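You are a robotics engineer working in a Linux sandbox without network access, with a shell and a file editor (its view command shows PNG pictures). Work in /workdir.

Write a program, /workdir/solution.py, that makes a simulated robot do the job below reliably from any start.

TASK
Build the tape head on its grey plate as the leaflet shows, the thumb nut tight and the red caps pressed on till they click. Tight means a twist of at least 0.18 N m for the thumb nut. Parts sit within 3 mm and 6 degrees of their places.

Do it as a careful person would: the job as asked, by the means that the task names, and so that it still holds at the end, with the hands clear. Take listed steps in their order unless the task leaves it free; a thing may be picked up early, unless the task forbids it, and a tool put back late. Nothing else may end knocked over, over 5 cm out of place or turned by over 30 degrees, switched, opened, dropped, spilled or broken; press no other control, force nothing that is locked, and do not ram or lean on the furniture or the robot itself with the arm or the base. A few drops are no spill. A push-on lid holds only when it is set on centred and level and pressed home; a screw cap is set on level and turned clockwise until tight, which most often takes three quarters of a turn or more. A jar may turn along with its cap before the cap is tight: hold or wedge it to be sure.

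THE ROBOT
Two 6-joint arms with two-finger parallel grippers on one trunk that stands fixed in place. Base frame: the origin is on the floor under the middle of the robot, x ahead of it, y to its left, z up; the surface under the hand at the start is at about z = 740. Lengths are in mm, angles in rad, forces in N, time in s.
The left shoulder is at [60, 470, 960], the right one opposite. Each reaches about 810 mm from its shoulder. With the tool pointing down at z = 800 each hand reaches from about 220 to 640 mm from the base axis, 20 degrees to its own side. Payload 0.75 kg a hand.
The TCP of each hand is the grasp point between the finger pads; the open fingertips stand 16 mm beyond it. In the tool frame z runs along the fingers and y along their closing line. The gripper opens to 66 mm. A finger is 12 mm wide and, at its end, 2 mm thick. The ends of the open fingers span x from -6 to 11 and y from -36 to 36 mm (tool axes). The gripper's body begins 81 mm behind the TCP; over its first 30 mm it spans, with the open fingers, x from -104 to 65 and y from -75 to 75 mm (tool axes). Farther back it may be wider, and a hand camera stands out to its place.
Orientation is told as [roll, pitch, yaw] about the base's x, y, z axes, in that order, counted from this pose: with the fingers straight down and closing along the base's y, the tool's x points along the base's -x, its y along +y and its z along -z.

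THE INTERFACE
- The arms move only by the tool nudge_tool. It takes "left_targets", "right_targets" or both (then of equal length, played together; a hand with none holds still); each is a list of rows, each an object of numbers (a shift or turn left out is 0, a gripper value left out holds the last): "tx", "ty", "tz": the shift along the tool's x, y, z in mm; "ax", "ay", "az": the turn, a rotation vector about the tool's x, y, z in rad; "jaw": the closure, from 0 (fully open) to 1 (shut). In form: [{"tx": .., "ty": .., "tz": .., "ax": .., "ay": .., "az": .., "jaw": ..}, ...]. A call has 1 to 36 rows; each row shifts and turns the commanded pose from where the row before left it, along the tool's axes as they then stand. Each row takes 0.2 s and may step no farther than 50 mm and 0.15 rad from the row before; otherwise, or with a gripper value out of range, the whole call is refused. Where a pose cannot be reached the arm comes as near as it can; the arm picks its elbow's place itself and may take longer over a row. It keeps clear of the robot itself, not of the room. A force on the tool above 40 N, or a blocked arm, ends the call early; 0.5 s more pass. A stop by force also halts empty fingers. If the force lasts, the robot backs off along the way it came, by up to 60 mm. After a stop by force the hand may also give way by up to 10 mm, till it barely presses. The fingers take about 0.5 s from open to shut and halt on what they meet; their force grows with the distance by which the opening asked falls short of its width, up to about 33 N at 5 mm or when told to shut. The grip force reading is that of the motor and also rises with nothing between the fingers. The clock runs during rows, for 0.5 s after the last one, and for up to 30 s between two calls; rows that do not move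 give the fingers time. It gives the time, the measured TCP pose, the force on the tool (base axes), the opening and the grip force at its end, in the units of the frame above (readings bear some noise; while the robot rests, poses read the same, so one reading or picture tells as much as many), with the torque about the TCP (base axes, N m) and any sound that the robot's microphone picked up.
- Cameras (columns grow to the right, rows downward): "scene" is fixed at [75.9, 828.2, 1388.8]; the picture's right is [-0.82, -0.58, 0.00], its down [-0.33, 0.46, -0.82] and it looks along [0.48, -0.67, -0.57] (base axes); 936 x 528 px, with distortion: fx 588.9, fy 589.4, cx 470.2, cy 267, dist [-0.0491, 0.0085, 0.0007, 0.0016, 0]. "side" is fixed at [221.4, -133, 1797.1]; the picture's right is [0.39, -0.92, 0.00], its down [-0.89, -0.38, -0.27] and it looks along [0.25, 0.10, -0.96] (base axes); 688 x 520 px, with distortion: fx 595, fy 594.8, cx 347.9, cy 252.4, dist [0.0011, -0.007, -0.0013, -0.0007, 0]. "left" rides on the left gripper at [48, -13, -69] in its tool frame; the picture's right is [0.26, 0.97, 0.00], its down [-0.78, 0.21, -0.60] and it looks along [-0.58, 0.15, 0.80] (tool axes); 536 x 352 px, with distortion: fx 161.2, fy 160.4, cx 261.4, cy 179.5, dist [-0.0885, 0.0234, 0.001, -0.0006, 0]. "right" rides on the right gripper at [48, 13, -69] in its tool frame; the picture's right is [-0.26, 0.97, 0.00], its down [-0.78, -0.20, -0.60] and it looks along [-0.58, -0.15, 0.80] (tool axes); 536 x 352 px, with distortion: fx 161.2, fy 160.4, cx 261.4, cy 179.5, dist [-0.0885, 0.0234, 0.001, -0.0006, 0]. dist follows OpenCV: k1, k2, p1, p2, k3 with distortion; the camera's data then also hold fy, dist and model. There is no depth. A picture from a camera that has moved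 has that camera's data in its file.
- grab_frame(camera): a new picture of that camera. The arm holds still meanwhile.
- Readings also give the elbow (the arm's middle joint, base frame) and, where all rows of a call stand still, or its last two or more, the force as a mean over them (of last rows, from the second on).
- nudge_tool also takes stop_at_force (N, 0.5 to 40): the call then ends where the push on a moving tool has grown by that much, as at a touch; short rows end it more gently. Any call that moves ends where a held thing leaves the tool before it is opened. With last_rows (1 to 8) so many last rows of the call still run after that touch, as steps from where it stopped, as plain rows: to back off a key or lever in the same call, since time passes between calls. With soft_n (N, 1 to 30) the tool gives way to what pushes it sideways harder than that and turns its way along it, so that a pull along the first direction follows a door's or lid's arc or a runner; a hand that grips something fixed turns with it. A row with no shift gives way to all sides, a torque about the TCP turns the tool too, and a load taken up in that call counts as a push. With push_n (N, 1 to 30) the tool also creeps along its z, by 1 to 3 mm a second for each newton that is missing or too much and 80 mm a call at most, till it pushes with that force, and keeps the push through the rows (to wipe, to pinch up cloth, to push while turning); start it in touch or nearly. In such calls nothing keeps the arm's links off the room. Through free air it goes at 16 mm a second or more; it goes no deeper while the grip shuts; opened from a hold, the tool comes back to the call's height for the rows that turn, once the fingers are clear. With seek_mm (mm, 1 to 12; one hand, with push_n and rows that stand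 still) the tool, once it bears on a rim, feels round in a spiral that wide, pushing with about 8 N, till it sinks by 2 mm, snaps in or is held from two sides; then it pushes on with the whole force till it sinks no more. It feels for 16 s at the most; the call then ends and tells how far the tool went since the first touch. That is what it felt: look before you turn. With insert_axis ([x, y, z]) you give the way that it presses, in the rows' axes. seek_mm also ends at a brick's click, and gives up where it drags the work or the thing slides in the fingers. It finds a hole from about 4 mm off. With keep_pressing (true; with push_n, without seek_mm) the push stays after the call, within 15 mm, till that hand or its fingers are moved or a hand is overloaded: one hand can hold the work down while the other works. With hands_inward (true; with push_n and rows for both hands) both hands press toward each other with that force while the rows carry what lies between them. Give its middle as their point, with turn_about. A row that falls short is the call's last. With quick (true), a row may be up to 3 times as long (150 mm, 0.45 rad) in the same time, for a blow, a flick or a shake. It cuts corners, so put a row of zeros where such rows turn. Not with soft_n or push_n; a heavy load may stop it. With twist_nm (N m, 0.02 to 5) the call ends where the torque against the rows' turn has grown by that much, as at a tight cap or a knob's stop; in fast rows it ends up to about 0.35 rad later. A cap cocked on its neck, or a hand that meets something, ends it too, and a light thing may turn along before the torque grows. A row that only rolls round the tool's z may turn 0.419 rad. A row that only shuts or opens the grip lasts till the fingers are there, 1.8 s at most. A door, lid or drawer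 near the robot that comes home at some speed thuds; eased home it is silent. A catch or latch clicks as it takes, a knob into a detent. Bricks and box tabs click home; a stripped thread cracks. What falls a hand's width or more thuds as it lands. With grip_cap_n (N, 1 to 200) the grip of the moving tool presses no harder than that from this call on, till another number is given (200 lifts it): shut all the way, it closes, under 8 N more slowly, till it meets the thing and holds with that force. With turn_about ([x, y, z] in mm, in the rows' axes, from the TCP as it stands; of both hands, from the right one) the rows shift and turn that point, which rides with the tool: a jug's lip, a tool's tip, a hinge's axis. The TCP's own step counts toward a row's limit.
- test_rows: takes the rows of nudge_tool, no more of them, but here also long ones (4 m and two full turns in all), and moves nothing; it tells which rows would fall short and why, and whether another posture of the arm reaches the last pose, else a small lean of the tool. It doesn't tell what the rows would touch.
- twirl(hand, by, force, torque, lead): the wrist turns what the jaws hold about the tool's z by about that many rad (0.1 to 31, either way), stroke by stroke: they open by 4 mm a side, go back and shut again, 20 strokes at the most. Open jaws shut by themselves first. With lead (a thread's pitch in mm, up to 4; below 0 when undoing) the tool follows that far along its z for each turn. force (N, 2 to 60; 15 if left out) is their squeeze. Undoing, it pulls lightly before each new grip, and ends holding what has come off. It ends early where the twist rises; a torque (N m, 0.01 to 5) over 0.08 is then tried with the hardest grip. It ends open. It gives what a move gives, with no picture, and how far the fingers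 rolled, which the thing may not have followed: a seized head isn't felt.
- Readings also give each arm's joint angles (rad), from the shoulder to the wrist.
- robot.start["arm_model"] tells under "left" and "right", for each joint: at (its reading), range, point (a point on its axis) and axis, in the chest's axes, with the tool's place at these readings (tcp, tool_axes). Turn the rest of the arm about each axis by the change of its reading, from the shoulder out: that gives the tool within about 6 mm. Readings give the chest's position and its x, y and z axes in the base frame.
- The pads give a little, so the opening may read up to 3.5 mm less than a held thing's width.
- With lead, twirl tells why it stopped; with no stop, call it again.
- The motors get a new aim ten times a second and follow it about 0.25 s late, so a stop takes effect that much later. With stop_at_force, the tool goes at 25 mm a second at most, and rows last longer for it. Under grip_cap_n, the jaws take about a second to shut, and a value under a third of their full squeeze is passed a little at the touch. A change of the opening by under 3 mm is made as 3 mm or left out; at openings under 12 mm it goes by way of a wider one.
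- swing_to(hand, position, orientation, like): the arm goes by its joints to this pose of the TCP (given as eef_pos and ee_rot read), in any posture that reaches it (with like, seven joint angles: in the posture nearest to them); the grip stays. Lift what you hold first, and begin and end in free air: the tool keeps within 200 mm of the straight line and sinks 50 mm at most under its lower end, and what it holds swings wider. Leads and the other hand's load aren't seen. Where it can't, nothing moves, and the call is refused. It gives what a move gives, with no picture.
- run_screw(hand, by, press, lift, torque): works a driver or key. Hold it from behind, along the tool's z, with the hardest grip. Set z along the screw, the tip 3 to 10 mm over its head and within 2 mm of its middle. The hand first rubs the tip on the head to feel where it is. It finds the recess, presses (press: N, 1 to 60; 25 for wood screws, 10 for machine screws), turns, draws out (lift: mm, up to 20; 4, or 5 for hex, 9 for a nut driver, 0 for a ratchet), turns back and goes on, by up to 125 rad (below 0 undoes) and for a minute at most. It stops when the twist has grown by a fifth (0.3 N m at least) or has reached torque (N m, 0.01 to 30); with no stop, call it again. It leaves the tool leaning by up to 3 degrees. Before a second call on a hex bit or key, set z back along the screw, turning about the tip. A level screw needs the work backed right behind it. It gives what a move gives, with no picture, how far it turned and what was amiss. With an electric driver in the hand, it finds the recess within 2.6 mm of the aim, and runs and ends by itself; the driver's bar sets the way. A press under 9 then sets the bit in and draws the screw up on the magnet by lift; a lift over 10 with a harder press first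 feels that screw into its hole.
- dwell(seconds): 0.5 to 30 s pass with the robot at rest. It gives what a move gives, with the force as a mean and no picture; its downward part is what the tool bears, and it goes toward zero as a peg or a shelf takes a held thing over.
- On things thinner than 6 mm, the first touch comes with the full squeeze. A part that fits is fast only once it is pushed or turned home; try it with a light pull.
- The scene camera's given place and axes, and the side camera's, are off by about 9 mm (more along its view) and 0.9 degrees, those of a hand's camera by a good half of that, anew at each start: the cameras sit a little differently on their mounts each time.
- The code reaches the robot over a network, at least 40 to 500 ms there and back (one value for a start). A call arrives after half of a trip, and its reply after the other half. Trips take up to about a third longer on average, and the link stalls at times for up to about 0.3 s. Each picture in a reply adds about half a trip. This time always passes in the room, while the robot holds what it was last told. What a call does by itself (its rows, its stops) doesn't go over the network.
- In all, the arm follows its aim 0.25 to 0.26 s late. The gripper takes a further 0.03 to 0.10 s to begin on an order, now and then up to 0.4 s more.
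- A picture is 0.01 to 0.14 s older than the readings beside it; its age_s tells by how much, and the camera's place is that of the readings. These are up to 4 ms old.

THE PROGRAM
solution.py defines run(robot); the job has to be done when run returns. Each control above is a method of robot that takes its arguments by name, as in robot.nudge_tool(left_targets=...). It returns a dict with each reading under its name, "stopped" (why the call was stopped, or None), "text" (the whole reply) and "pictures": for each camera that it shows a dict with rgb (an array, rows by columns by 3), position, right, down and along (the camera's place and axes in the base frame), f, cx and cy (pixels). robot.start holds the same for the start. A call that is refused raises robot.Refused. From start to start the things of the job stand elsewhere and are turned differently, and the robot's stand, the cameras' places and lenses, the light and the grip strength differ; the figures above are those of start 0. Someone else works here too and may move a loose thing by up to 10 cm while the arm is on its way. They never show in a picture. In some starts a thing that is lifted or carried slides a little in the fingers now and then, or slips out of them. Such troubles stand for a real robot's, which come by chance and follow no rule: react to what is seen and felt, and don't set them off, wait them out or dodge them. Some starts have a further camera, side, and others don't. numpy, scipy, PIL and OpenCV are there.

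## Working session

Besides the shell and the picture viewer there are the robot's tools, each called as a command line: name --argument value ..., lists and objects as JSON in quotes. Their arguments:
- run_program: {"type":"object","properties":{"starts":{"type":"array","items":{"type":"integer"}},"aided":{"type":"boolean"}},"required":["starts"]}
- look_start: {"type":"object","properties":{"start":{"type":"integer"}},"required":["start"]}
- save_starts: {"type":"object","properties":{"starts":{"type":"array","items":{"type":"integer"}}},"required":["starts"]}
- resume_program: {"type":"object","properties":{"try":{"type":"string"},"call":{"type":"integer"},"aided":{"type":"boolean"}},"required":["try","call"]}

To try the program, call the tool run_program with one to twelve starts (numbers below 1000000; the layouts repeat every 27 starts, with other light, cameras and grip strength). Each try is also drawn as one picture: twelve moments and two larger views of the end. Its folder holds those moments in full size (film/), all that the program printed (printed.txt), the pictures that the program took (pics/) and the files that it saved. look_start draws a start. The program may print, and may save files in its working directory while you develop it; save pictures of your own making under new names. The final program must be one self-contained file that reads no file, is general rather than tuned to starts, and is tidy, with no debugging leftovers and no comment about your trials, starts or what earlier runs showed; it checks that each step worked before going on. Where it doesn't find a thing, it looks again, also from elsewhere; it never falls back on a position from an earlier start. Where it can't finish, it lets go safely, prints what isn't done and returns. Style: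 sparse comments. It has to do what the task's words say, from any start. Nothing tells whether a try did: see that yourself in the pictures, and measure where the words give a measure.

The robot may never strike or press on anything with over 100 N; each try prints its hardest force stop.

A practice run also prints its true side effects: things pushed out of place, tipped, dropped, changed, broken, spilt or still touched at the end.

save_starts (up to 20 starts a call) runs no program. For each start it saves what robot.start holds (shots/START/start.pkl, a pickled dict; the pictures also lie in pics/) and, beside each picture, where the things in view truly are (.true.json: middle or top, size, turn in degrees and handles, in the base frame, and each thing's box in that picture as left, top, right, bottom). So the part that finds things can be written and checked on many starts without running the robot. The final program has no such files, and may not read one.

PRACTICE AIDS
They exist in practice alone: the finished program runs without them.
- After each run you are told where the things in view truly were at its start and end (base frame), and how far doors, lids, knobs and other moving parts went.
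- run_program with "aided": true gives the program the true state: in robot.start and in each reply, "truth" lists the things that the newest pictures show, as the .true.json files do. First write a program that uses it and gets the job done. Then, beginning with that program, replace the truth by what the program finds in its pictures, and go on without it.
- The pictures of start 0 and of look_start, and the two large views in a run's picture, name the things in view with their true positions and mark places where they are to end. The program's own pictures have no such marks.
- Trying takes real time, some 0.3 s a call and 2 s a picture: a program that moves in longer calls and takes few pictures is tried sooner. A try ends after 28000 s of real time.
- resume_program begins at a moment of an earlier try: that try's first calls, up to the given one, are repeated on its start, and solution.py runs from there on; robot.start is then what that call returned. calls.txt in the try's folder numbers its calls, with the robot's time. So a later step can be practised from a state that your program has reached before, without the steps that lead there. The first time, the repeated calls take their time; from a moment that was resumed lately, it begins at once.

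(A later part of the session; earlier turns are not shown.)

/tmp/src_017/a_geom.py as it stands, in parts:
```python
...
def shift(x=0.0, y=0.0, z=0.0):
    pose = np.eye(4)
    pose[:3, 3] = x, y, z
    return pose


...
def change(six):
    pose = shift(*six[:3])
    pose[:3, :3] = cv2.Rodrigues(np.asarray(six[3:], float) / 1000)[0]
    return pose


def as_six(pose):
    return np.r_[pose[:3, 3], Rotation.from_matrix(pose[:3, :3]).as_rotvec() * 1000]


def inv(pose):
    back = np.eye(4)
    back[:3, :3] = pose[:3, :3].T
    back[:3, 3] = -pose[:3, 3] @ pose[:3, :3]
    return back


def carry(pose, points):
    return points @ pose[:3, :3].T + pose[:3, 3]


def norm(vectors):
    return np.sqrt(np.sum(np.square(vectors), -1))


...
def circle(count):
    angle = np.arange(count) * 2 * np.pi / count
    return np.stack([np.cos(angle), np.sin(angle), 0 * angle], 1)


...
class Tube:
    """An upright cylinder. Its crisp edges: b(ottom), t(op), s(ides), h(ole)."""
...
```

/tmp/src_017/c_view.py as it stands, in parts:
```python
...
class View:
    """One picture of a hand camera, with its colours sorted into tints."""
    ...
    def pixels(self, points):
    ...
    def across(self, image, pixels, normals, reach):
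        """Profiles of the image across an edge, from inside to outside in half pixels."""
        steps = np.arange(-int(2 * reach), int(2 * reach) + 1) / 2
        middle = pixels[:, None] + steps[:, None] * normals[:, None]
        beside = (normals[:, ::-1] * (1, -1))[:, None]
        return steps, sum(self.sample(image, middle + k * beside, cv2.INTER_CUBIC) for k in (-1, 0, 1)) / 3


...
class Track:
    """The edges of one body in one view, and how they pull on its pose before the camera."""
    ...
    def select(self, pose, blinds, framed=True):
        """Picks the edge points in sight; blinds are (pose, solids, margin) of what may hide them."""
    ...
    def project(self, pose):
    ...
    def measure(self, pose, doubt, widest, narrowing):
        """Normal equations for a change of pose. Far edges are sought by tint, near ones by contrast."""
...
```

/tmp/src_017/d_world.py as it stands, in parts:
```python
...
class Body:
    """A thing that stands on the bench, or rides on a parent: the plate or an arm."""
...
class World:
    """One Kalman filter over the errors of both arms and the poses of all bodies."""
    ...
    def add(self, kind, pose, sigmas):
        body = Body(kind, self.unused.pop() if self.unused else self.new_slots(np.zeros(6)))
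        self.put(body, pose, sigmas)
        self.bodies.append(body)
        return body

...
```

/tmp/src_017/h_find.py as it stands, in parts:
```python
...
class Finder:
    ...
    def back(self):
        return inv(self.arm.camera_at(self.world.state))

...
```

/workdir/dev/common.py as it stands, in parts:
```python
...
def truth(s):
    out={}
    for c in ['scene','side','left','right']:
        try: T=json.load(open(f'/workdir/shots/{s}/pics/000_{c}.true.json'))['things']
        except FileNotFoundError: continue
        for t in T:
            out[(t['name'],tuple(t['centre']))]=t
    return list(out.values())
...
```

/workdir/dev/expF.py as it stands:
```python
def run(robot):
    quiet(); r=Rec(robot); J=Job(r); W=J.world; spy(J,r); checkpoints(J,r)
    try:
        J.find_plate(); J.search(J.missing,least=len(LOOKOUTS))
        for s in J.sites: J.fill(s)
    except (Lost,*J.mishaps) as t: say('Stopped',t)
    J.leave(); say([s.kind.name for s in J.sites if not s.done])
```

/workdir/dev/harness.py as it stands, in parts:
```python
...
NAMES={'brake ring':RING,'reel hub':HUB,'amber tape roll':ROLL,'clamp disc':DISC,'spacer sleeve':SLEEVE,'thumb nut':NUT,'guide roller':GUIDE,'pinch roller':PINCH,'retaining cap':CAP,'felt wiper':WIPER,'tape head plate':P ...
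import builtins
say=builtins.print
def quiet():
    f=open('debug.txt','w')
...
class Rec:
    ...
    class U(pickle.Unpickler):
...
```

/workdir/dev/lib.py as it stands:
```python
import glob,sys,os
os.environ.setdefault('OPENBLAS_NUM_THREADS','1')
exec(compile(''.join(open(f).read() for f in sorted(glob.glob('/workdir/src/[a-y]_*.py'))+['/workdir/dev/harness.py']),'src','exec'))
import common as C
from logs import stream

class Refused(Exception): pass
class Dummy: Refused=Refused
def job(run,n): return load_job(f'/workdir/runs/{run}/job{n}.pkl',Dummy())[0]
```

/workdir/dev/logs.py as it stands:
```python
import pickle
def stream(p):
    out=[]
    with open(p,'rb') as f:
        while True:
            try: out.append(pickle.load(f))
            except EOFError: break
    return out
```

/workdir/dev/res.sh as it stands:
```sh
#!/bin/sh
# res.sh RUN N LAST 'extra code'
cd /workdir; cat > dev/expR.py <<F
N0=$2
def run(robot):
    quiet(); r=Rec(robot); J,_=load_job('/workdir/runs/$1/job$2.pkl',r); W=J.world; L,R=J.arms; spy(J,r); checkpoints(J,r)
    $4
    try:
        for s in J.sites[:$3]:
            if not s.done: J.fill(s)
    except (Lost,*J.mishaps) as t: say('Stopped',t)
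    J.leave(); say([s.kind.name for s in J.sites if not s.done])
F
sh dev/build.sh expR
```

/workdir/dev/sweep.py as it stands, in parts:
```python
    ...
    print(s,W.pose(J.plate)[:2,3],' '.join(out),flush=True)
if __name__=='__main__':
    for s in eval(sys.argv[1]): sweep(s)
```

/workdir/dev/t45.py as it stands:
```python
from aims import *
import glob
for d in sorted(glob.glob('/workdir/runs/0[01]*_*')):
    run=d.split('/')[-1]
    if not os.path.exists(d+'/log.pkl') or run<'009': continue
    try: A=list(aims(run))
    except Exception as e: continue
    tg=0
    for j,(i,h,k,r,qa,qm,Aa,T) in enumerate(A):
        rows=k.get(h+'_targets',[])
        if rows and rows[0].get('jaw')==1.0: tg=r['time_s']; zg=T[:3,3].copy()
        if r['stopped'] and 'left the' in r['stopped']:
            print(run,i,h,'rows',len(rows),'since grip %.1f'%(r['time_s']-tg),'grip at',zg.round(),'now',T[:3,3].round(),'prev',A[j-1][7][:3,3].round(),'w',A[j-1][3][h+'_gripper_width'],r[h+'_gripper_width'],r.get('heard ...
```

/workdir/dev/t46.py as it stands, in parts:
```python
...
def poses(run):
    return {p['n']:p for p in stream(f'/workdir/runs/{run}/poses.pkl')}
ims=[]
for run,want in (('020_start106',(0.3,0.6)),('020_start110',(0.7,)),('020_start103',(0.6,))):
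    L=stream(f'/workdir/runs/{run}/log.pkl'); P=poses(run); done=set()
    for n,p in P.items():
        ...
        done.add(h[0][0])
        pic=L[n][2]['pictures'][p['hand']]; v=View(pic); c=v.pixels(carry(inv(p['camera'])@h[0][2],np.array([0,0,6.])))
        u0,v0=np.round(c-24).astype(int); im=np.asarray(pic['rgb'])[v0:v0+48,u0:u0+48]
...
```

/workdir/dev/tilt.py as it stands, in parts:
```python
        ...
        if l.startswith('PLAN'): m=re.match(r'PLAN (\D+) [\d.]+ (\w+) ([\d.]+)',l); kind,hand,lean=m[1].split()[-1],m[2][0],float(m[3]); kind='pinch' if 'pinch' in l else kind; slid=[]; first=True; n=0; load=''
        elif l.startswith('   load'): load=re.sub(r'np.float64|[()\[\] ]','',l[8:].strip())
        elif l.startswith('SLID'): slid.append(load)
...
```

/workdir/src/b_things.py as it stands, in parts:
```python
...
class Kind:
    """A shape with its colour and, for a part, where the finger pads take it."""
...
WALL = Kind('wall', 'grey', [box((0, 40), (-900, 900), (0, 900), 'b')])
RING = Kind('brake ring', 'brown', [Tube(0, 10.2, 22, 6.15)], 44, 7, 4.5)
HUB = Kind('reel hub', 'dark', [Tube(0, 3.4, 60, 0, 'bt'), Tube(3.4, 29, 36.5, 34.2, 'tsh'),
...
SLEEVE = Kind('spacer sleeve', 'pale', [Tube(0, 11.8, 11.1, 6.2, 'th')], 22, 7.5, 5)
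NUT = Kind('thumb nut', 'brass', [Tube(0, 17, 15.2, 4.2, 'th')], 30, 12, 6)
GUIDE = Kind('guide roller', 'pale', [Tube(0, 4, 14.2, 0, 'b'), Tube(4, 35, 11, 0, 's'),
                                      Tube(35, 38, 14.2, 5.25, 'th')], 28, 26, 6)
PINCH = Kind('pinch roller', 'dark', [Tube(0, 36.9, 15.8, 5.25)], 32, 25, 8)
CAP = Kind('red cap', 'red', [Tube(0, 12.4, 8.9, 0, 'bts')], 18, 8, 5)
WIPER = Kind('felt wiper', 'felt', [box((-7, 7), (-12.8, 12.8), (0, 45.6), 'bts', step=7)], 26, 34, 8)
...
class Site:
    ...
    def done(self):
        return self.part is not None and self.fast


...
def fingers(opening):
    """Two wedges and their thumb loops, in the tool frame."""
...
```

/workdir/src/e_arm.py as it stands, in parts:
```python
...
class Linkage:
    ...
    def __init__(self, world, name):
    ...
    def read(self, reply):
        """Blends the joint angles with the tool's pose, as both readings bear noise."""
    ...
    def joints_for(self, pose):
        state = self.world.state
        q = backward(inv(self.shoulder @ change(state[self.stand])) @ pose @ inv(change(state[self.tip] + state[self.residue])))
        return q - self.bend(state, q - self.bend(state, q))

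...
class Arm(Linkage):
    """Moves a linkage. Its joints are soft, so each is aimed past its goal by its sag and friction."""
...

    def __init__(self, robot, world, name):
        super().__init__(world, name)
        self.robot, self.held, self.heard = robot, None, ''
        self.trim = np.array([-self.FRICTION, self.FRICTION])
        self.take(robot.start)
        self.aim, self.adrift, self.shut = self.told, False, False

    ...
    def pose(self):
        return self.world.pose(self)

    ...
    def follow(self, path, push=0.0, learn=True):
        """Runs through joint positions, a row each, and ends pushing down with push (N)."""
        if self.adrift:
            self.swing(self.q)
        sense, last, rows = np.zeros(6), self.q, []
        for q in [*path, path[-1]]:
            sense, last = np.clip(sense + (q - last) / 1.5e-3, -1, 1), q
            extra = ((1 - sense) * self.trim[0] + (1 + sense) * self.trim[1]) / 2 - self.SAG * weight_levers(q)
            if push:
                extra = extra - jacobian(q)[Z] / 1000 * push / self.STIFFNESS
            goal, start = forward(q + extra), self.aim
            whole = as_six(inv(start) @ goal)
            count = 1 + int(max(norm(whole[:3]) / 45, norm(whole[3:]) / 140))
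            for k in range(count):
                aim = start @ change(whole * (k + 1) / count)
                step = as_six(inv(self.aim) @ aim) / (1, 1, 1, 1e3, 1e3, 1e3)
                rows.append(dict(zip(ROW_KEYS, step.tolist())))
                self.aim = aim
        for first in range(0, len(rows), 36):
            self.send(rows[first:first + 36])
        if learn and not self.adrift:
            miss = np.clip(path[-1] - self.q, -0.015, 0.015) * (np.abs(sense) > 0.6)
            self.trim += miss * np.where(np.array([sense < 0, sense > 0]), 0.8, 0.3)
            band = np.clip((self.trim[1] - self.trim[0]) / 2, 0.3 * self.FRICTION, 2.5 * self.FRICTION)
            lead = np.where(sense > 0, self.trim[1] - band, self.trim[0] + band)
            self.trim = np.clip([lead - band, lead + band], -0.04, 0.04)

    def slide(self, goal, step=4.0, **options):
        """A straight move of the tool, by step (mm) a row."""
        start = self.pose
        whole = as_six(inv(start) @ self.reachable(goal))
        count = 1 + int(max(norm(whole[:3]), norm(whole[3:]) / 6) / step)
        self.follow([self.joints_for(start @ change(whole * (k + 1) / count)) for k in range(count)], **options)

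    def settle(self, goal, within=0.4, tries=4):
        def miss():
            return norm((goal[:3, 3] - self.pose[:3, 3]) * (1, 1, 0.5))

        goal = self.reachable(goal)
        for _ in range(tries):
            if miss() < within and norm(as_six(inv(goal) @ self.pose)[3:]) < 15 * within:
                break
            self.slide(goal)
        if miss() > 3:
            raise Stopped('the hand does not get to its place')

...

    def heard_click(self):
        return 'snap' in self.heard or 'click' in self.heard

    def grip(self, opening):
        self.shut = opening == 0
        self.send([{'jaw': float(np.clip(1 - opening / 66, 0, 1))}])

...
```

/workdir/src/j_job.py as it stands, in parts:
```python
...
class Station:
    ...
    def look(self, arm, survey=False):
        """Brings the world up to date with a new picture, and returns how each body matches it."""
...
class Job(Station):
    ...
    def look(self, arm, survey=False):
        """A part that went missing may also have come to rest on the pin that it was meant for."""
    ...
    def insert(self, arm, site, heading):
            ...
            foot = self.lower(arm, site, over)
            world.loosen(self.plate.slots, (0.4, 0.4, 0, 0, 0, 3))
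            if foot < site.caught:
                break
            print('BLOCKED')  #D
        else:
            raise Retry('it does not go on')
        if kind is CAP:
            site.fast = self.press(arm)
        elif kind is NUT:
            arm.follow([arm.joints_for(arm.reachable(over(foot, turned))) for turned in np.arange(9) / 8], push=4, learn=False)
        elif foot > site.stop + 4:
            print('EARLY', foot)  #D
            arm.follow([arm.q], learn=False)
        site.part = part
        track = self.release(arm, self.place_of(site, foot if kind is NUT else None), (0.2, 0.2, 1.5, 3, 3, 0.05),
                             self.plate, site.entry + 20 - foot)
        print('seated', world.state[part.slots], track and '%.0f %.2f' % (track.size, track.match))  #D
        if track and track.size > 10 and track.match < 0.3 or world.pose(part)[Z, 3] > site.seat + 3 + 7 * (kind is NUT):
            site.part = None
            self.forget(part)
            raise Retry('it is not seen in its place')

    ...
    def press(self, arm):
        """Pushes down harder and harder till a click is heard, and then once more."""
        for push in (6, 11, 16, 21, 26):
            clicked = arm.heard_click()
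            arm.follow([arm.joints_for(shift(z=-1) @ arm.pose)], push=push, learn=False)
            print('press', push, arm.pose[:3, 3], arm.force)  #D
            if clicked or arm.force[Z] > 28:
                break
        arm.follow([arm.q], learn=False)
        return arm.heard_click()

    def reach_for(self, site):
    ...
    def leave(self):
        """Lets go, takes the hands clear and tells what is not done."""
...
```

View /workdir/v/a.png

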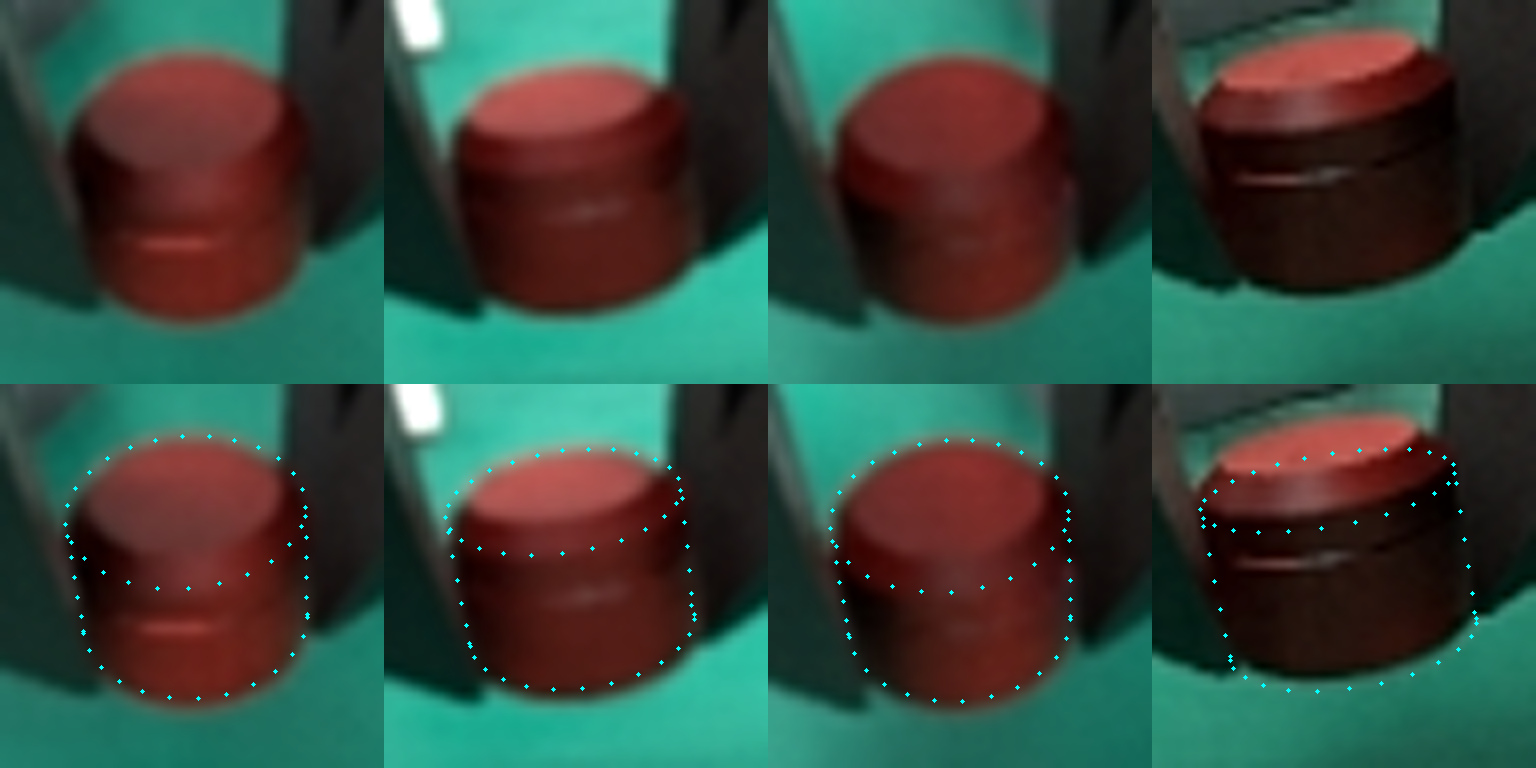

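```bash
cd /workdir/dev && cat > t47.py <<'E'
from lib import *
from scipy.optimize import minimize
import glob
def collect(name):
    out=[]
    for d in sorted(glob.glob('/workdir/runs/020_*')):
        L=stream(d+'/log.pkl'); done=set()
        for p in stream(d+'/poses.pkl'):
            h=[b for b in p['bodies'] if b[1]==name and b[3]=='held']
            if not h: done=set()
            if not h or h[0][0] in done: continue
            done.add(h[0][0]); pose=shift(*h[0][2][:3,3])
            out.append((d[-3:],np.arccos(-p['tool'][2,2]),L[p['n']][2]['pictures'][p['hand']],inv(p['camera']),pose,p['tool'],p['opening']))
    return out
def fit(kind,v,back,pose,tool,opening,free=False):
    t=Track(v,Body(kind,None,1),None); w,l=fingers(opening); P=back@pose; x=np.zeros(6)
    S=np.zeros((6,6))
    for i in range(6): e=np.zeros(6); e[i]=1e-3; S[:,i]=as_six(back@pose@change(e)@inv(back@pose))/1e-3
    cov=np.diag(np.array([2,2,2,*([80,80,.1] if free else [3,3,.1])])**2)
    for nar in (1,.7,.5,.3,.2,.1,.06,.06,.06):
        P=back@pose@change(x); t.select(P,[(back@tool,w+l,0.8)])
        a,b=t.measure(P,S@cov@S.T,8,nar); K=np.linalg.inv(cov)
        x=x+np.linalg.solve(S.T@a@S+K,S.T@b-K@x)
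    return x,t,a
if __name__=='__main__':
    D=collect('red cap'); V=[View(d[2]) for d in D]; print(len(D),np.round([d[1] for d in D],1))
    pickle.dump(D,open('/tmp/caps.pkl','wb'))
    def mk(p): return Kind('c','red',[Tube(0,p[0],p[3],0,'bts'),Tube(p[0],p[2],p[1],0,'t')])
    def loss(p):
        s=0
        for d,v in list(zip(D,V))[::2]:
            x,t,a=fit(mk(p),v,*d[3:]); P=d[3]@d[4]@change(x); px,n,rows,sp=t.project(P)
            st,col=v.across(v.rgb,px,n,2); g=norm(np.gradient(col,axis=1))
            s+=np.mean(np.sqrt(g[:,4]))
        return -s
    r=minimize(loss,[11.8,7,13.6,8.9],method='Nelder-Mead',options=dict(maxfev=120,initial_simplex=np.array([11.8,7,13.6,8.9])+np.vstack([np.zeros(4),np.diag([.6,.5,.5,.2])])))
    print(r.x,r.fun)
    for k in (CAP,mk(r.x)):
        R=[(d[1],*fit(k,v,*d[3:],True)[:2]) for d,v in zip(D,V)]
        print('tilt',[(round(l,1),int(norm(x[3:5])),round(t.match,1)) for l,x,t in sorted(R,key=lambda r:r[0])][::2])
E
python3 t47.py | sed 's/np.float64//g' | cut -c1-900
```

```text
39 [0.2 0.6 0.5 0.7 0.  0.3 0.6 0.1 0.3 0.4 0.1 0.6 0.4 0.3 0.3 0.3 0.1 0.1 0.2 0.3 0.3 0.6 0.3 0.4 0.6 0.6 0.4 0.6 0.6 0.3 0.6 0.7 0.6 0.2 0.6 0.7 0.1 0.2 0.6]
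[11.83  7.09 13.76  9.25] -72.60073852539062
tilt [((0.0), 24, (0.9)), ((0.1), 14, (0.9)), ((0.1), 41, (1.0)), ((0.2), 23, (0.8)), ((0.2), 38, (0.8)), ((0.3), 13, (1.0)), ((0.3), 33, (0.9)), ((0.3), 28, (0.9)), ((0.3), 49, (0.7)), ((0.3), 36, (0.8)), ((0.4), 48, (1.0)), ((0.4), 67, (1.0)), ((0.6), 50, (1.0)), ((0.6), 66, (0.9)), ((0.6), 62, (0.9)), ((0.6), 74, (0.8)), ((0.6), 77, (0.7)), ((0.6), 102, (0.9)), ((0.7), 79, (0.8)), ((0.7), 81, (0.7))]
tilt [((0.0), 14, (0.8)), ((0.1), 20, (0.9)), ((0.1), 7, (0.9)), ((0.2), 18, (0.7)), ((0.2), 11, (0.9)), ((0.3), 20, (1.0)), ((0.3), 5, (0.9)), ((0.3), 15, (0.8)), ((0.3), 15, (0.9)), ((0.3), 12, (0.9)), ((0.4), 11, (0.9)), ((0.4), 16, (1.0)), ((0.6), 8, (1.0)), ((0.6), 14, (0.9)), ((0.6), 8, (1.0)), ((0.6), 6, (0.8)), ((0.6), 15, (0.7)), ((0.6), 21, (1.0)), ((0.7), 15, (0.7)), ((0.7), 4, (0.8))]
```

```bash
cd /workdir && python3 - <<'E'
f='src/b_things.py'; s=open(f).read()
s=s.replace("[Tube(0, 12.4, 8.9, 0, 'bts')], 18","[Tube(0, 11.9, 9.1, 0, 'bts'), Tube(11.9, 13.8, 7.1, 0, 't')], 18"); open(f,'w').write(s)
E
cd dev && cat > t48.py <<'E'
from t47 import *
ims=[]
for k in (RING,SLEEVE,NUT,PINCH,GUIDE):
    D=sorted(collect(k.name),key=lambda d:d[1]); V=[View(d[2]) for d in D]
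    R=[(d[1],*fit(k,v,*d[3:],True)[:2]) for d,v in zip(D,V)]
    print(k.name,[(round(float(l),1),int(norm(x[3:5])),round(float(t.match),1)) for l,x,t in R][::1+len(R)//10])
    col=[]
    for i in (0,-1):
        d,v=D[i],V[i]; x,t,a=fit(k,v,*d[3:]); pose=d[3]@d[4]@change(x); t.select(pose,[]); U=v.pixels(carry(pose,t.points))
        c=(U.min(0)+U.max(0))/2; h=int(np.ptp(U,axis=0).max()/2+5); u0,v0=np.round(c-h).astype(int); z=300/(2*h)
        im=cv2.resize(np.clip(np.asarray(d[2]['rgb'])[v0:v0+2*h,u0:u0+2*h]*1.3,0,255).astype(np.uint8),(300,300),interpolation=cv2.INTER_CUBIC)
        for u in U: cv2.circle(im,tuple(np.round((u-(u0,v0)+.5)*z-.5).astype(int)),1,(255,0,255),-1)
        col.append(im[::-1,::-1])
    ims.append(np.vstack(col))
cv2.imwrite('/workdir/v/a.png',np.hstack(ims)[...,::-1])
E
python3 t48.py
```

```text
brake ring [(0.0, 39, 1.0), (0.0, 38, 1.0), (0.0, 41, 0.9), (0.0, 29, 1.0), (0.1, 30, 1.0), (0.3, 32, 1.0)]
spacer sleeve [(0.0, 16, 0.9), (0.0, 11, 0.9), (0.1, 35, 0.9), (0.1, 10, 0.9), (0.1, 14, 1.0), (0.3, 11, 0.9), (0.3, 21, 1.0), (0.4, 5, 0.9), (0.7, 10, 1.0), (0.7, 22, 0.9)]
thumb nut [(0.0, 25, 1.0), (0.0, 27, 0.9), (0.1, 11, 0.9), (0.1, 8, 0.9), (0.1, 6, 1.0), (0.1, 9, 0.8), (0.1, 17, 1.0), (0.3, 8, 0.9), (0.7, 22, 0.9)]
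pinch roller [(0.1, 65, 0.8), (0.3, 8, 0.7), (0.4, 11, 0.8), (0.4, 26, 0.8), (0.4, 23, 0.9), (0.6, 46, 0.8)]
guide roller [(0.0, 3, 1.0), (0.3, 7, 0.9), (0.3, 11, 0.9), (0.3, 14, 0.9), (0.4, 33, 0.8), (0.5, 8, 1.0), (0.6, 6, 0.7), (0.6, 1, 0.7), (0.7, 71, 0.7)]
```

View /workdir/v/a.png

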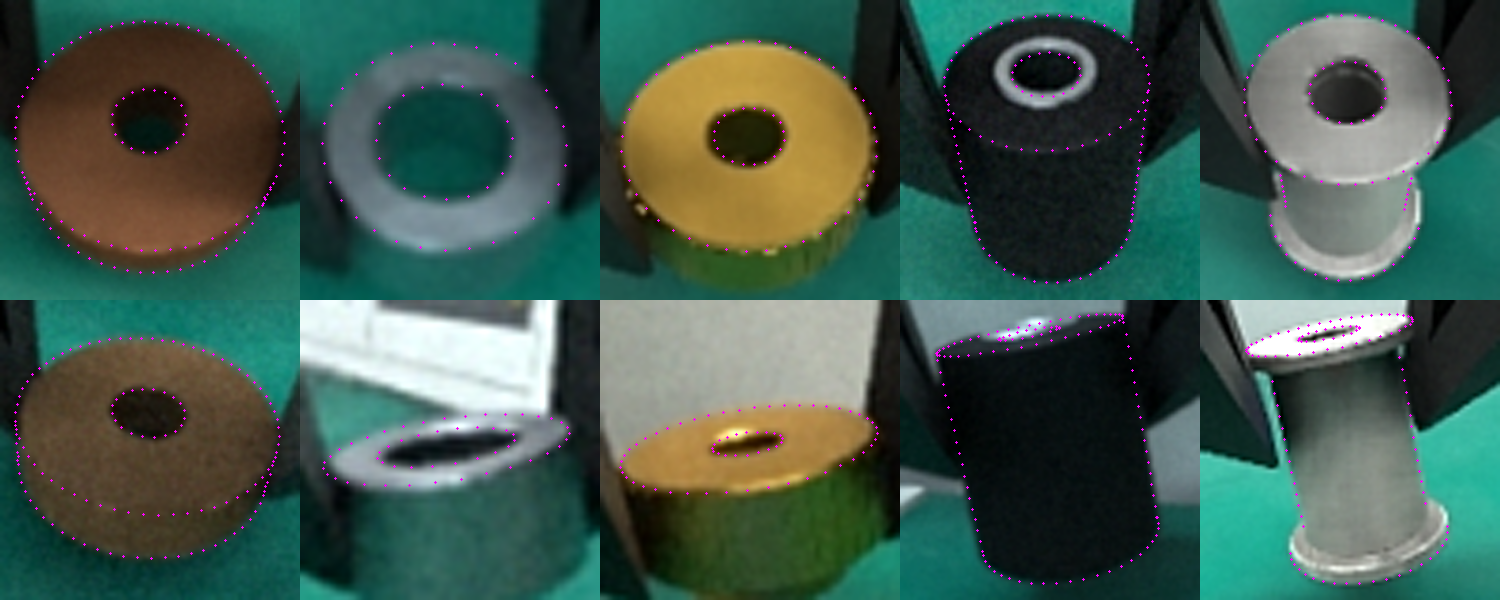

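```bash
cd /workdir/dev && cat > t49.py <<'E'
from t47 import *
def opt(K,mk,p0,dp):
    D=sorted(collect(K.name),key=lambda d:d[1]); V=[View(d[2]) for d in D]
    def loss(p):
        s=0
        for d,v in zip(D,V):
            x,t,a=fit(mk(p),v,*d[3:]); P=d[3]@d[4]@change(x); px,n,rows,sp=t.project(P)
            st,col=v.across(v.rgb,px,n,2); g=norm(np.gradient(col,axis=1)); s+=np.mean(np.sqrt(g[:,4]))
        return -s
    p0=np.array(p0); r=minimize(loss,p0,method='Nelder-Mead',options=dict(maxfev=110,initial_simplex=p0+np.vstack([0*p0,np.diag(dp)])))
    print(K.name,r.x,r.fun,loss(p0))
    for k in (K,mk(r.x)):
        R=[(d[1],*fit(k,v,*d[3:],True)[:2],fit(k,v,*d[3:])[0]) for d,v in zip(D,V)]
        print([(round(float(l),1),int(norm(x[3:5])),round(float(t.match),1),round(float(y[2]),1)) for l,x,t,y in R])
if sys.argv[1]=='r': opt(RING,lambda p:Kind('r','brown',[Tube(0,p[0],22,p[1],'bsh'),Tube(0,p[0],p[2],p[1],'t')]),[10.2,6.15,21.9],[-.6,.3,-.4])
else: opt(PINCH,lambda p:Kind('r','dark',[Tube(p[0],p[1],15.8,0,'bts'),Tube(p[1],p[2],p[3],5.25,'th')]),[1,37,38,7.5],[.6,.5,.5,.4])
E
(python3 t49.py r & python3 t49.py p; wait) | cut -c1-400
```

```text
brake ring [ 9.56  6.51 22.79] -41.08148956298828 -39.44077
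[(0.0, 39, 1.0, -0.3), (0.0, 36, 1.0, -0.1), (0.0, 38, 1.0, -0.4), (0.0, 28, 1.0, -0.7), (0.0, 41, 0.9, -0.5), (0.0, 21, 0.9, -0.4), (0.0, 29, 1.0, -0.6), (0.0, 24, 1.0, -0.4), (0.1, 30, 1.0, -0.3), (0.1, 26, 1.0, -0.5), (0.3, 32, 1.0, -0.3), (0.3, 39, 1.0, -0.5)]
[(0.0, 26, 0.9, -1.7), (0.0, 9, 1.0, -1.8), (0.0, 23, 0.9, -2.2), (0.0, 17, 1.0, -2.3), (0.0, 11, 0.9, -2.4), (0.0, 36, 0.8, -2.3), (0.0, 24, 0.9, -2.5), (0.0, 23, 0.9, -2.4), (0.1, 18, 1.0, -2.0), (0.1, 4, 0.9, -2.1), (0.3, 13, 0.9, -1.5), (0.3, 7, 0.9, -1.2)]
pinch roller [ 1.32 36.69 37.71  8.  ] -49.96038818359375 -48.416485
[(0.1, 65, 0.8, -0.4), (0.2, 31, 0.7, -0.2), (0.3, 8, 0.7, -0.1), (0.3, 28, 0.8, -0.1), (0.4, 11, 0.8, -0.1), (0.4, 14, 0.7, -0.2), (0.4, 26, 0.8, -0.3), (0.4, 42, 0.7, -0.4), (0.4, 23, 0.9, -0.2), (0.4, 20, 0.8, -0.1), (0.6, 46, 0.8, -0.1), (0.8, 97, 0.6, 0.1)]
[(0.1, 9, 0.8, 0.4), (0.2, 10, 0.7, 0.3), (0.3, 7, 0.8, 0.5), (0.3, 1, 0.8, 0.6), (0.4, 4, 0.8, 0.2), (0.4, 11, 0.8, 0.7), (0.4, 3, 0.9, 0.6), (0.4, 11, 0.8, 0.2), (0.4, 19, 0.9, 0.6), (0.4, 10, 0.8, 0.8), (0.6, 10, 0.8, 0.5), (0.8, 55, 0.6, 0.2)]
```

```bash
cd /workdir/dev && python3 - <<'E'
import common as C, numpy as np
S={}
for s in range(12):
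    for t in C.truth(s): S.setdefault(t['name'],[]).append(t.get('size'))
for k,v in S.items():
    if 'plug' not in k and 'lead' not in k: print(k,v[0],v[-1])
E
cat > t50.py <<'E'
from t47 import *
D=sorted(collect('brake ring'),key=lambda d:d[1]); V=[View(d[2]) for d in D]
print([d[6] for d in D])
for h,r,b in ((10.2,22,6.15),(10,21.6,6.15),(9.6,22,6.3),(10,22,6.4),(9.5,21.6,6.2),(9,22,6.3)):
    k=Kind('r','brown',[Tube(0,h,r,b)]); R=[(fit(k,v,*d[3:],True)[0],*fit(k,v,*d[3:])[:2]) for d,v in zip(D,V)]
    print(h,r,b,'tilt %.0f'%np.mean([norm(x[3:5]) for x,y,t in R]),'z %.1f'%np.mean([y[2] for x,y,t in R]),'good %.2f'%np.mean([t.good.mean() for x,y,t in R]))
E
python3 t50.py
```

```text
brake ring [44.0, 44.0, 10.0] [44.0, 44.0, 10.0]
reel hub [120.0, 120.0, 34.0] [120.0, 120.0, 34.0]
amber tape roll [110.0, 110.0, 30.0] [110.0, 110.0, 30.0]
clamp disc [92.0, 92.0, 16.0] [92.0, 92.0, 16.0]
spacer sleeve [22.0, 22.0, 12.0] [22.0, 22.0, 12.0]
guide roller [28.0, 28.0, 38.0] [28.0, 28.0, 38.0]
pinch roller [32.0, 32.0, 38.0] [32.0, 32.0, 38.0]
felt wiper [14.0, 26.0, 46.0] [14.0, 26.0, 46.0]
thumb nut [30.0, 30.0, 17.0] [30.0, 30.0, 17.0]
retaining cap [18.0, 18.0, 14.0] [18.0, 18.0, 14.0]
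tape head plate [250.0, 136.0, 99.0] [250.0, 136.0, 99.0]
leaflet [420.0, 145.0, 287.0] [420.0, 145.0, 287.0]
[40.3, 41.0, 41.0, 40.6, 40.5, 41.2, 41.0, 40.0, 40.7, 41.0, 39.8, 40.6]
10.2 22 6.15 tilt 32 z -0.4 good 0.90
10 21.6 6.15 tilt 34 z 1.1 good 0.89
9.6 22 6.3 tilt 32 z 0.3 good 0.90
10 22 6.4 tilt 34 z -0.2 good 0.90
9.5 21.6 6.2 tilt 35 z 1.7 good 0.89
9 22 6.3 tilt 31 z 1.0 good 0.88
```

```bash
cd /workdir/dev && sed -i "s#runs/0\[01\]\*_\*#runs/02*_*#" t45.py && python3 t45.py | cut -c1-175; for r in 103 108; do grep -v "look\|load\|try\|score\|CHECK\|held \|^[0-9]\|regrip\|stroke\|check\|press\|WIGG\|aligned\|seated" ../runs/020_start$r/debug.txt | cut -c1-110 | sed 's/False //; s/\([0-9]\.[0-9][0-9]\)[0-9]*/\1/g' | tr '\n' ';'; echo; echo; done
```

```text
020_start103 116 left rows 33 since grip 7.0 grip at [629. 485.  35.] now [578. 424. 187.] prev [629. 485.  51.] w 16.8 0.0 None stopped in row 15 (left hand): the held thing 
020_start103 134 left rows 31 since grip 4.9 grip at [597. 562.  39.] now [604. 564. 128.] prev [596. 561.  56.] w 16.0 0.0 None stopped in row 5 (left hand): the held thing l
020_start103 327 left rows 16 since grip 4.7 grip at [357. -19.  24.] now [358. -20.  94.] prev [356. -17.  37.] w 28.9 0.0 None stopped in row 4 (left hand): the held thing l
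020_start108 117 left rows 5 since grip 2.0 grip at [587. 453.  34.] now [585. 452.  53.] prev [587. 453.  34.] w 17.1 0.0 None stopped in row 5 (left hand): the held thing le
020_start108 305 left rows 5 since grip 2.0 grip at [414.  29.  20.] now [413.  31.  38.] prev [414.  29.  20.] w 28.9 0.0 None stopped in row 5 (left hand): the held thing le
   plate 0.75;   leaflet 0.62;   align -3;PLAN brake ring 1.9 left 0.0 -0.05 None -0.66;PLAN reel hub 0.3 left 0.0 -0.44 None -0.66;PLAN tape roll 0.9 left 0.3 0.09 None -0.66;FORGET tape roll [578.69 374.4 ];PLAN tape roll 0.9 left 0.15 0.08 None -0.66;FORGET tape roll [608.78 516.79];PLAN tape roll 1.0 left 0.0 0.41 None -0.51;PLAN clamp disc 1.9 right 0.3 0.78 [358. -20.] 0.98;PLAN clamp disc 0.1 left 0.15 -1.02 None -0.66;PLAN spacer sleeve 2.2 right 0.0 0.66 [351.1 -10. ] 1.00;SLID;PLAN spacer sleeve 0.6 left 0.15 -1.02 None -0.66;PLAN thumb nut 1.6 right 0.0 0.48 [355.2 -20. ] 0.99;PLAN thumb nut 0.0 left 0.15 -1.02 None -0.66;FORGET thumb nut [358.5  -23.36];PLAN thumb nut 0.6 left 0.0 -1.01 None -0.66;   <446 nudge_tool> stopped in row 3 (left hand): the torque grew by the amount asked; the commanded pose is n;PLAN pinch roller 0.6 right 0.45 -0.31 None 0.90;PLAN guide roller 2.2 right 0.6 1.20 None 0.99;PLAN guide roller 0.6 right 0.45 1.00 None 0.77;PLAN red cap 1.2 left 0.15 -0.95 None -1.00;   <599 nudge_tool> heard: snap;PLAN red cap 1.8 left 0.6 -0.77 None -0.43;SLID;   <632 nudge_tool> heard: snap;PLAN red cap 1.8 right 0.45 1.20 None 0.92;   <664 nudge_tool> heard: snap;PLAN felt wiper 0.5 right 0.3 0.68 None 1.57;The tape head is built.;

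   plate 0.79;   leaflet 0.52;   align 12;   align -3;   align -3;   align -3;PLAN brake ring 1.2 left 0.3 -0.38 None -0.60;PLAN reel hub 0.5 left 0.15 -0.36 None -0.60;PLAN tape roll 0.8 left 0.3 0.04 None -0.60;FORGET tape roll [591.57 494.93];PLAN tape roll 1.0 left 0.45 0.49 None -0.45;PLAN clamp disc 2.6 right 0.6 0.67 [405.  50.] 0.38;PLAN clamp disc 0.1 left 0.3 -0.88 None -0.75;EARLY 82.25;PLAN spacer sleeve 2.3 right 0.3 0.24 [408.1  20. ] 0.95;PLAN spacer sleeve 0.7 left 0.3 -0.91 None -0.60;PLAN thumb nut 2.3 right 0.15 0.79 [412.2  20. ] 0.94;PLAN thumb nut 0.3 left 0.15 -0.90 None -0.60;FORGET thumb nut [412.29  21.18];PLAN thumb nut 0.9 left 0.15 -0.90 None -0.60;   <415 nudge_tool> stopped in row 3 (left hand): the torque grew by the amount asked; the commanded pose is n;PLAN pinch roller 1.1 right 0.45 1.19 None 0.83;PLAN guide roller 3.7 right 0.3 0.71 [421.2 -10. ] 0.90;PLAN guide roller 2.1 left 0.45 -0.77 None -0.53;PLAN guide roller 1.0 right 0.6 0.03 None 0.71;TROUBLE Stopped('the hand does not get to its place');PLAN guide roller 1.2 right 0.7 0.03 None 1.01;PLAN red cap 1.3 left 0.45 -0.96 None -0.63;   <609 nudge_tool> heard: snap;PLAN red cap 1.9 left 0.6 0.00 None -0.53;SLID;BLOCKED;BLOCKED;   <664 nudge_tool> heard: snap;PLAN red cap 1.8 right 0.6 -0.32 None 0.71;SLID;BLOCKED;   <707 nudge_tool> heard: snap;PLAN felt wiper 1.2 right 0.45 1.44 None 1.56;The tape head is built.;
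```

```bash
cd /workdir/dev && grep -B6 -A3 "does not get to its" ../runs/020_start108/debug.txt | cut -c1-150; n=$(grep -B6 "does not get to its" ../runs/020_start108/debug.txt | grep look | tail -1 | cut -d' ' -f1); python3 aims.py 020_start108 $((n-4)) $((n+8)) | cut -c1-170
```

```text
534 look left [ 0.49 -0.08 -0.14  0.29  0.5  -0.58] plate:131/0.90 leaflet:64/0.80 roller:58/0.65 roller:48/0.94 roller:38/0.81 hub:16/0.92 wiper:15/0
seated [ 0.03  0.07 -0.39 -0.93 -0.55  0.  ] 58 0.65
CHECKPOINT 534 guide roller t 833.1 778.2
PLAN guide roller 1.0 right 0.6 False 0.030973356867430413 None 0.7167284749601088
538 look right [ 0.05 -0.08  0.2   0.57  0.79 -0.61] plate:138/0.75 leaflet:77/0.81 wall:8/0.56 roller:58/0.51 roller:72/1.00 cap:25/0.78
541 look right [-0.03 -0.14 -0.09  0.1  -0.95  0.44] plate:88/0.59 leaflet:39/0.85 wall:0/0.00 roller:24/0.10 roller:78/0.85 cap:25/0.62
TROUBLE Stopped('the hand does not get to its place')
548 look right [ 0.3   0.17 -0.18 -0.67  0.04 -0.59] plate:133/0.74 leaflet:82/0.88 wall:10/0.71 roller:64/0.71 roller:65/0.99 cap:24/0.93
PLAN guide roller 1.2 right 0.7 False 0.031404101167269216 None 1.017878101757298
551 look right [ 0.16  0.17 -0.31 -0.32 -1.17 -0.49] plate:148/0.76 leaflet:76/0.88 wall:10/0.75 roller:59/0.64 roller:76/0.92 cap:25/0.79
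537 r 1 at [564.1 -84.5  81.5] aim-at [ 2.  4. 11.] dq [ 1.  7. -3.  5. -3. -9.] F [-10.7, -9.2, 2.0] q [ 0.77  1.06  0.94 -0.6   0.73  0.99] 
539 r 7 at [563.5 -86.9  59.5] aim-at [1. 2. 4.] dq [-0. 11.  6.  8. -3. -5.] F [2.1, 2.0, 3.6] q  
540 r 5 at [562.9 -87.9  44.9] aim-at [2. 6. 9.] dq [  3.   7.   3.  -3. -15.   3.] F [-8.8, -8.4, 3.5] q  
542 r 3 at [563.3 -86.5  41.3] aim-at [-0.  5.  5.] dq [  4.   8.  13.  -7. -17.  -0.] F [-2.2, -2.2, 4.1] q  
543 r 3 at [563.3 -85.2  38.6] aim-at [-1.  4.  4.] dq [  5.  10.  13.  -9. -12.   3.] F [-0.3, 0.0, 3.4] q  
544 r 2 at [561.2 -90.1  34.9] aim-at [0. 5. 7.] dq [ 5.  8.  6. -3. -6.  5.] F [-4.1, -5.0, 2.7] q  
545 r 3 at [562.2 -84.3  38.2] aim-at [ 3.  6. 11.] dq [  2.   4.   1.   3. -13.  -5.] F [-8.8, -9.5, 1.9] q  
546 r 2 at [564.4 -89.7  37.6] aim-at [ 3.  3. 10.] dq [ 0.  4.  7. -7. -8. -2.] F [4.2, 5.0, 0.7] q  
547 r 11 at [563.2 -90.5 108.1] aim-at [ 3.  7. 30.] dq [  4. -27.   7. -10. -12.   7.] F [0.0, -0.6, -6.2] q  
549 r 8 at [559.1 -83.6  82.2] aim-at [2. 6. 9.] dq [ 2. 10. -6.  3. -6. -7.] F [-6.9, -9.0, 2.3] q [ 0.8   1.03  1.04 -0.81  0.65  1.19] 
```

```bash
cd /workdir && python3 - <<'E'
def sub(f,a,b):
    s=open(f).read(); assert s.count(a)==1,(f,a,s.count(a)); open(f,'w').write(s.replace(a,b))
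f='src/b_things.py'
sub(f,"[Tube(0, 36.9, 15.8, 5.25)], 32","[Tube(1.2, 36.8, 15.8, 0, 'bts'), Tube(36.8, 37.8, 8, 5.25, 'th')], 32")
sub(f,"[Tube(0, 10.2, 22, 6.15)], 44,","[Tube(0, 10.2, 22, 6.15)], 43,")
f='src/e_arm.py'
sub(f,'''        return 'snap' in self.heard or 'click' in self.heard
''','''        """A pop after the click means that the fit has come apart again."""
        return max(self.heard.rfind('snap'), self.heard.rfind('click')) > self.heard.rfind('pop')
''')
sub(f,"within=0.4, tries=4","within=0.4, tries=5")
sub(f,'''            miss = np.clip(path[-1] - self.q,''','''            LOG.append((self.name, len(path), sense.copy(), path[-1] - self.q, self.trim.copy(), path[-1] - q_before, self.q.copy()))  #D
            miss = np.clip(path[-1] - self.q,''')
sub(f,'''        sense, last, rows = np.zeros(6), self.q, []
''','''        sense, last, rows = np.zeros(6), self.q, []
        q_before = self.q  #D
''')
f='src/j_job.py'
sub(f,'''        """Pushes down harder and harder till a click is heard, and then once more."""
        for push in (6, 11, 16, 21, 26):
            clicked = arm.heard_click()
            arm.follow([arm.joints_for(shift(z=-1) @ arm.pose)], push=push, learn=False)
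            print('press', push, arm.pose[:3, 3], arm.force)  #D
            if clicked or arm.force[Z] > 28:
                break
        arm.follow([arm.q], learn=False)
        return arm.heard_click()
''','''        """Pushes down harder and harder till a click is heard, and ends with a light push."""
        for push in (6, 11, 16, 21, 26):
            if arm.heard_click() or arm.force[Z] > 28:
                break
            arm.follow([arm.joints_for(shift(z=-1) @ arm.pose)], push=push, learn=False)
            print('press', push, arm.pose[:3, 3], arm.force)  #D
        arm.follow([arm.q], push=7, learn=False)
''')
sub(f,'''            site.fast = self.press(arm)
        elif kind is NUT''','''            self.press(arm)
        elif kind is NUT''')
sub(f,'''        print('seated',''','''        site.fast |= kind is CAP and arm.heard_click()
        print('seated',''')
sub(f,'''        site.fast = self.press(arm)
        arm.slide(shift(z=25) @ arm.pose, step=8)
        arm.grip(40)
''','''        self.press(arm)
        arm.slide(shift(z=25) @ arm.pose, step=8)
        site.fast = arm.heard_click()
        arm.grip(40)
''')
sub('dev/harness.py',"import builtins\n","import builtins\nLOG=[]\n")
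sub('dev/expF.py',"J.leave(); say","J.leave(); pickle.dump(LOG,open('follow.pkl','wb')); say")
E
sed -n '/def insert/,/def lower/p' src/j_job.py | tail -22; ls runs/020_start106/job*
```

```text
                break
            print('BLOCKED')  #D
        else:
            raise Retry('it does not go on')
        if kind is CAP:
            self.press(arm)
        elif kind is NUT:
            arm.follow([arm.joints_for(arm.reachable(over(foot, turned))) for turned in np.arange(9) / 8], push=4, learn=False)
        elif foot > site.stop + 4:
            print('EARLY', foot)  #D
            arm.follow([arm.q], learn=False)
        site.part = part
        track = self.release(arm, self.place_of(site, foot if kind is NUT else None), (0.2, 0.2, 1.5, 3, 3, 0.05),
                             self.plate, site.entry + 20 - foot)
        site.fast |= kind is CAP and arm.heard_click()
        print('seated', world.state[part.slots], track and '%.0f %.2f' % (track.size, track.match))  #D
        if track and track.size > 10 and track.match < 0.3 or world.pose(part)[Z, 3] > site.seat + 3 + 7 * (kind is NUT):
            site.part = None
            self.forget(part)
            raise Retry('it is not seen in its place')

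    def lower(self, arm, site, over):
runs/020_start106/job106.pkl
runs/020_start106/job137.pkl
runs/020_start106/job173.pkl
runs/020_start106/job19.pkl
runs/020_start106/job205.pkl
runs/020_start106/job346.pkl
runs/020_start106/job386.pkl
runs/020_start106/job422.pkl
runs/020_start106/job473.pkl
runs/020_start106/job505.pkl
runs/020_start106/job550.pkl
runs/020_start106/job583.pkl
runs/020_start106/job61.pkl
```

```bash
cd /workdir && python3 - <<'E'
def sub(f,a,b):
    s=open(f).read(); assert s.count(a)==1,(f,a,s.count(a)); open(f,'w').write(s.replace(a,b))
f='src/e_arm.py'
sub(f,'''    def heard_click(self):
        """A pop after the click means that the fit has come apart again."""
        return max(self.heard.rfind('snap'), self.heard.rfind('click')) > self.heard.rfind('pop')

''','')
sub(f,'''    def __init__(self, robot, world, name):
        super().__init__(world, name)
        self.robot, self.held, self.heard = robot, None, \'\'''','''    def __init__(self, robot, world, name, sounds):
        super().__init__(world, name)
        self.robot, self.sounds, self.held = robot, sounds, None''')
sub(f,'''        self.heard += str(reply.get('heard') or '')
''','''        self.sounds.append(str(reply.get('heard') or ''))
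''')
f='src/j_job.py'
sub(f,'''        self.robot, self.world = robot, World()
        self.arms = [Arm(robot, self.world, name) for''','''        self.robot, self.world, self.sounds = robot, World(), []
        self.arms = [Arm(robot, self.world, name, self.sounds) for''')
sub(f,'''    def home(self, arm):''','''    def clicked(self):
        """A pop after the click means that the fit has come apart again."""
        heard = ' '.join(self.sounds)
        return max(heard.rfind('snap'), heard.rfind('click')) > heard.rfind('pop')

    def home(self, arm):''')
sub(f,"        self.look(arm)\n        arm.heard = ''\n","        self.look(arm)\n")
sub(f,"        site.fast |= kind is CAP and arm.heard_click()\n","")
sub(f,"if arm.heard_click() or","if self.clicked() or")
sub(f,"        arm.heard = ''\n","")
sub(f,'''        site.fast = arm.heard_click()
        arm.grip(40)
        if not site.fast:
''','''        arm.grip(40)
        if not self.clicked():
''')
sub(f,'''        trouble, self.tried = None, []
''','''        trouble, self.tried = None, []
        self.sounds.clear()
''')
sub(f,'''            if site.done and not trouble:''','''            if site.kind is CAP:
                site.fast = self.clicked()
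            if site.done and not trouble:''')
sub('dev/harness.py','''J.__dict__.setdefault("tried",[])''','''J.__dict__.setdefault("tried",[]); J.__dict__.setdefault("sounds",[])
    for a in J.arms: a.sounds=J.sounds''')
E
python3 - <<'E'
import sys; sys.path.insert(0,'/workdir/dev')
from logs import stream
L=stream('/workdir/runs/020_start106/log.pkl'); print(repr(L[546][2].get('heard')),repr(L[547][2].get('heard')),[k for k in L[546][2]])
E
sh dev/res.sh 020_start106 473 12 "real=Job.press; Job.press=lambda s,a: real(s,a) if not a.held else a.follow([a.q],learn=False)"
```

```text
'snap' 'pop' ['stopped', 'text', 'time_s', 'left_eef_pos', 'left_ee_rot', 'left_force', 'left_moment', 'left_gripper_width', 'left_gripper_force', 'left_joint angles', 'left_elbow', 'right_eef_pos', 'right_ee_rot', 'right_force', 'right_moment', 'right_gripper_width', 'right_gripper_force', 'right_joint angles', 'right_elbow', "right joints allow a turn about the tool's z of", 'chest position', 'chest axes', 'heard', 'truth', 'pictures']
```

resume_program --try "020_start106" --call 473 --aided true

```text
start 106: the program ran to its end; ended at 925 s after 132 calls; force stops 0; side effects: none; picture: runs/021_start106/film.png
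truly, at the start (base frame, mm): brake ring middle [526.0, 348.0, 745.0], turned 62.0 degrees; reel hub middle [334.0, 380.0, 757.0], turned -36.0 degrees; amber tape roll middle [533.0, 467.0, 755.0], turned -169.0 degrees; clamp disc middle [586.0, -244.0, 748.0], turned -149.0 degrees; spacer sleeve middle [317.0, 127.0, 746.0], turned -149.0 degrees; guide roller middle [301.0, 6.0, 759.0], turned -11.0 degrees; pinch roller middle [459.0, -155.0, 759.0], turned -83.0 degrees; guide roller middle [404.0, -288.0, 759.0], turned 94.0 degrees; felt wiper middle [302.0, -47.0, 763.0], turned -174.0 degrees; thumb nut middle [486.0, -333.0, 748.0], turned 114.0 degrees; retaining cap middle [413.0, -127.0, 747.0], turned -4.0 degrees; retaining cap middle [345.0, -91.0, 747.0], turned 69.0 degrees; retaining cap middle [451.0, -91.0, 747.0], turned -4.0 degrees; tape head plate middle [435.0, 78.0, 789.0], turned -90.0 degrees; leaflet middle [611.0, 78.0, 883.0], turned -90.0 degrees; red lead middle [333.0, -450.0, 743.0]
truly, at the end (base frame, mm): brake ring middle [435.0, 138.0, 759.0], turned 27.0 degrees; reel hub middle [435.0, 138.0, 781.0], turned -42.0 degrees; amber tape roll middle [435.0, 139.0, 783.0], turned 147.0 degrees; clamp disc middle [435.0, 138.0, 806.0], turned -160.0 degrees; spacer sleeve middle [435.0, 138.0, 820.0], turned -163.0 degrees; guide roller middle [477.0, 50.0, 783.0], turned 23.0 degrees; pinch roller middle [399.0, 26.0, 783.0], turned -82.0 degrees; guide roller middle [471.0, -20.0, 783.0], turned 158.0 degrees; felt wiper middle [302.0, -47.0, 763.0], turned -174.0 degrees; thumb nut middle [435.0, 138.0, 834.0], turned 170.0 degrees; retaining cap middle [477.0, 50.0, 810.0], turned 49.0 degrees; retaining cap middle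 [471.0, -20.0, 810.0], turned 39.0 degrees; retaining cap middle [399.0, 26.0, 810.0], turned 7.0 degrees; red plug middle [219.0, -434.0, 746.0], turned -90.0 degrees; red plug middle [219.0, -466.0, 746.0], turned -90.0 degrees; red lead middle [333.0, -450.0, 743.0]
['felt wiper']
```

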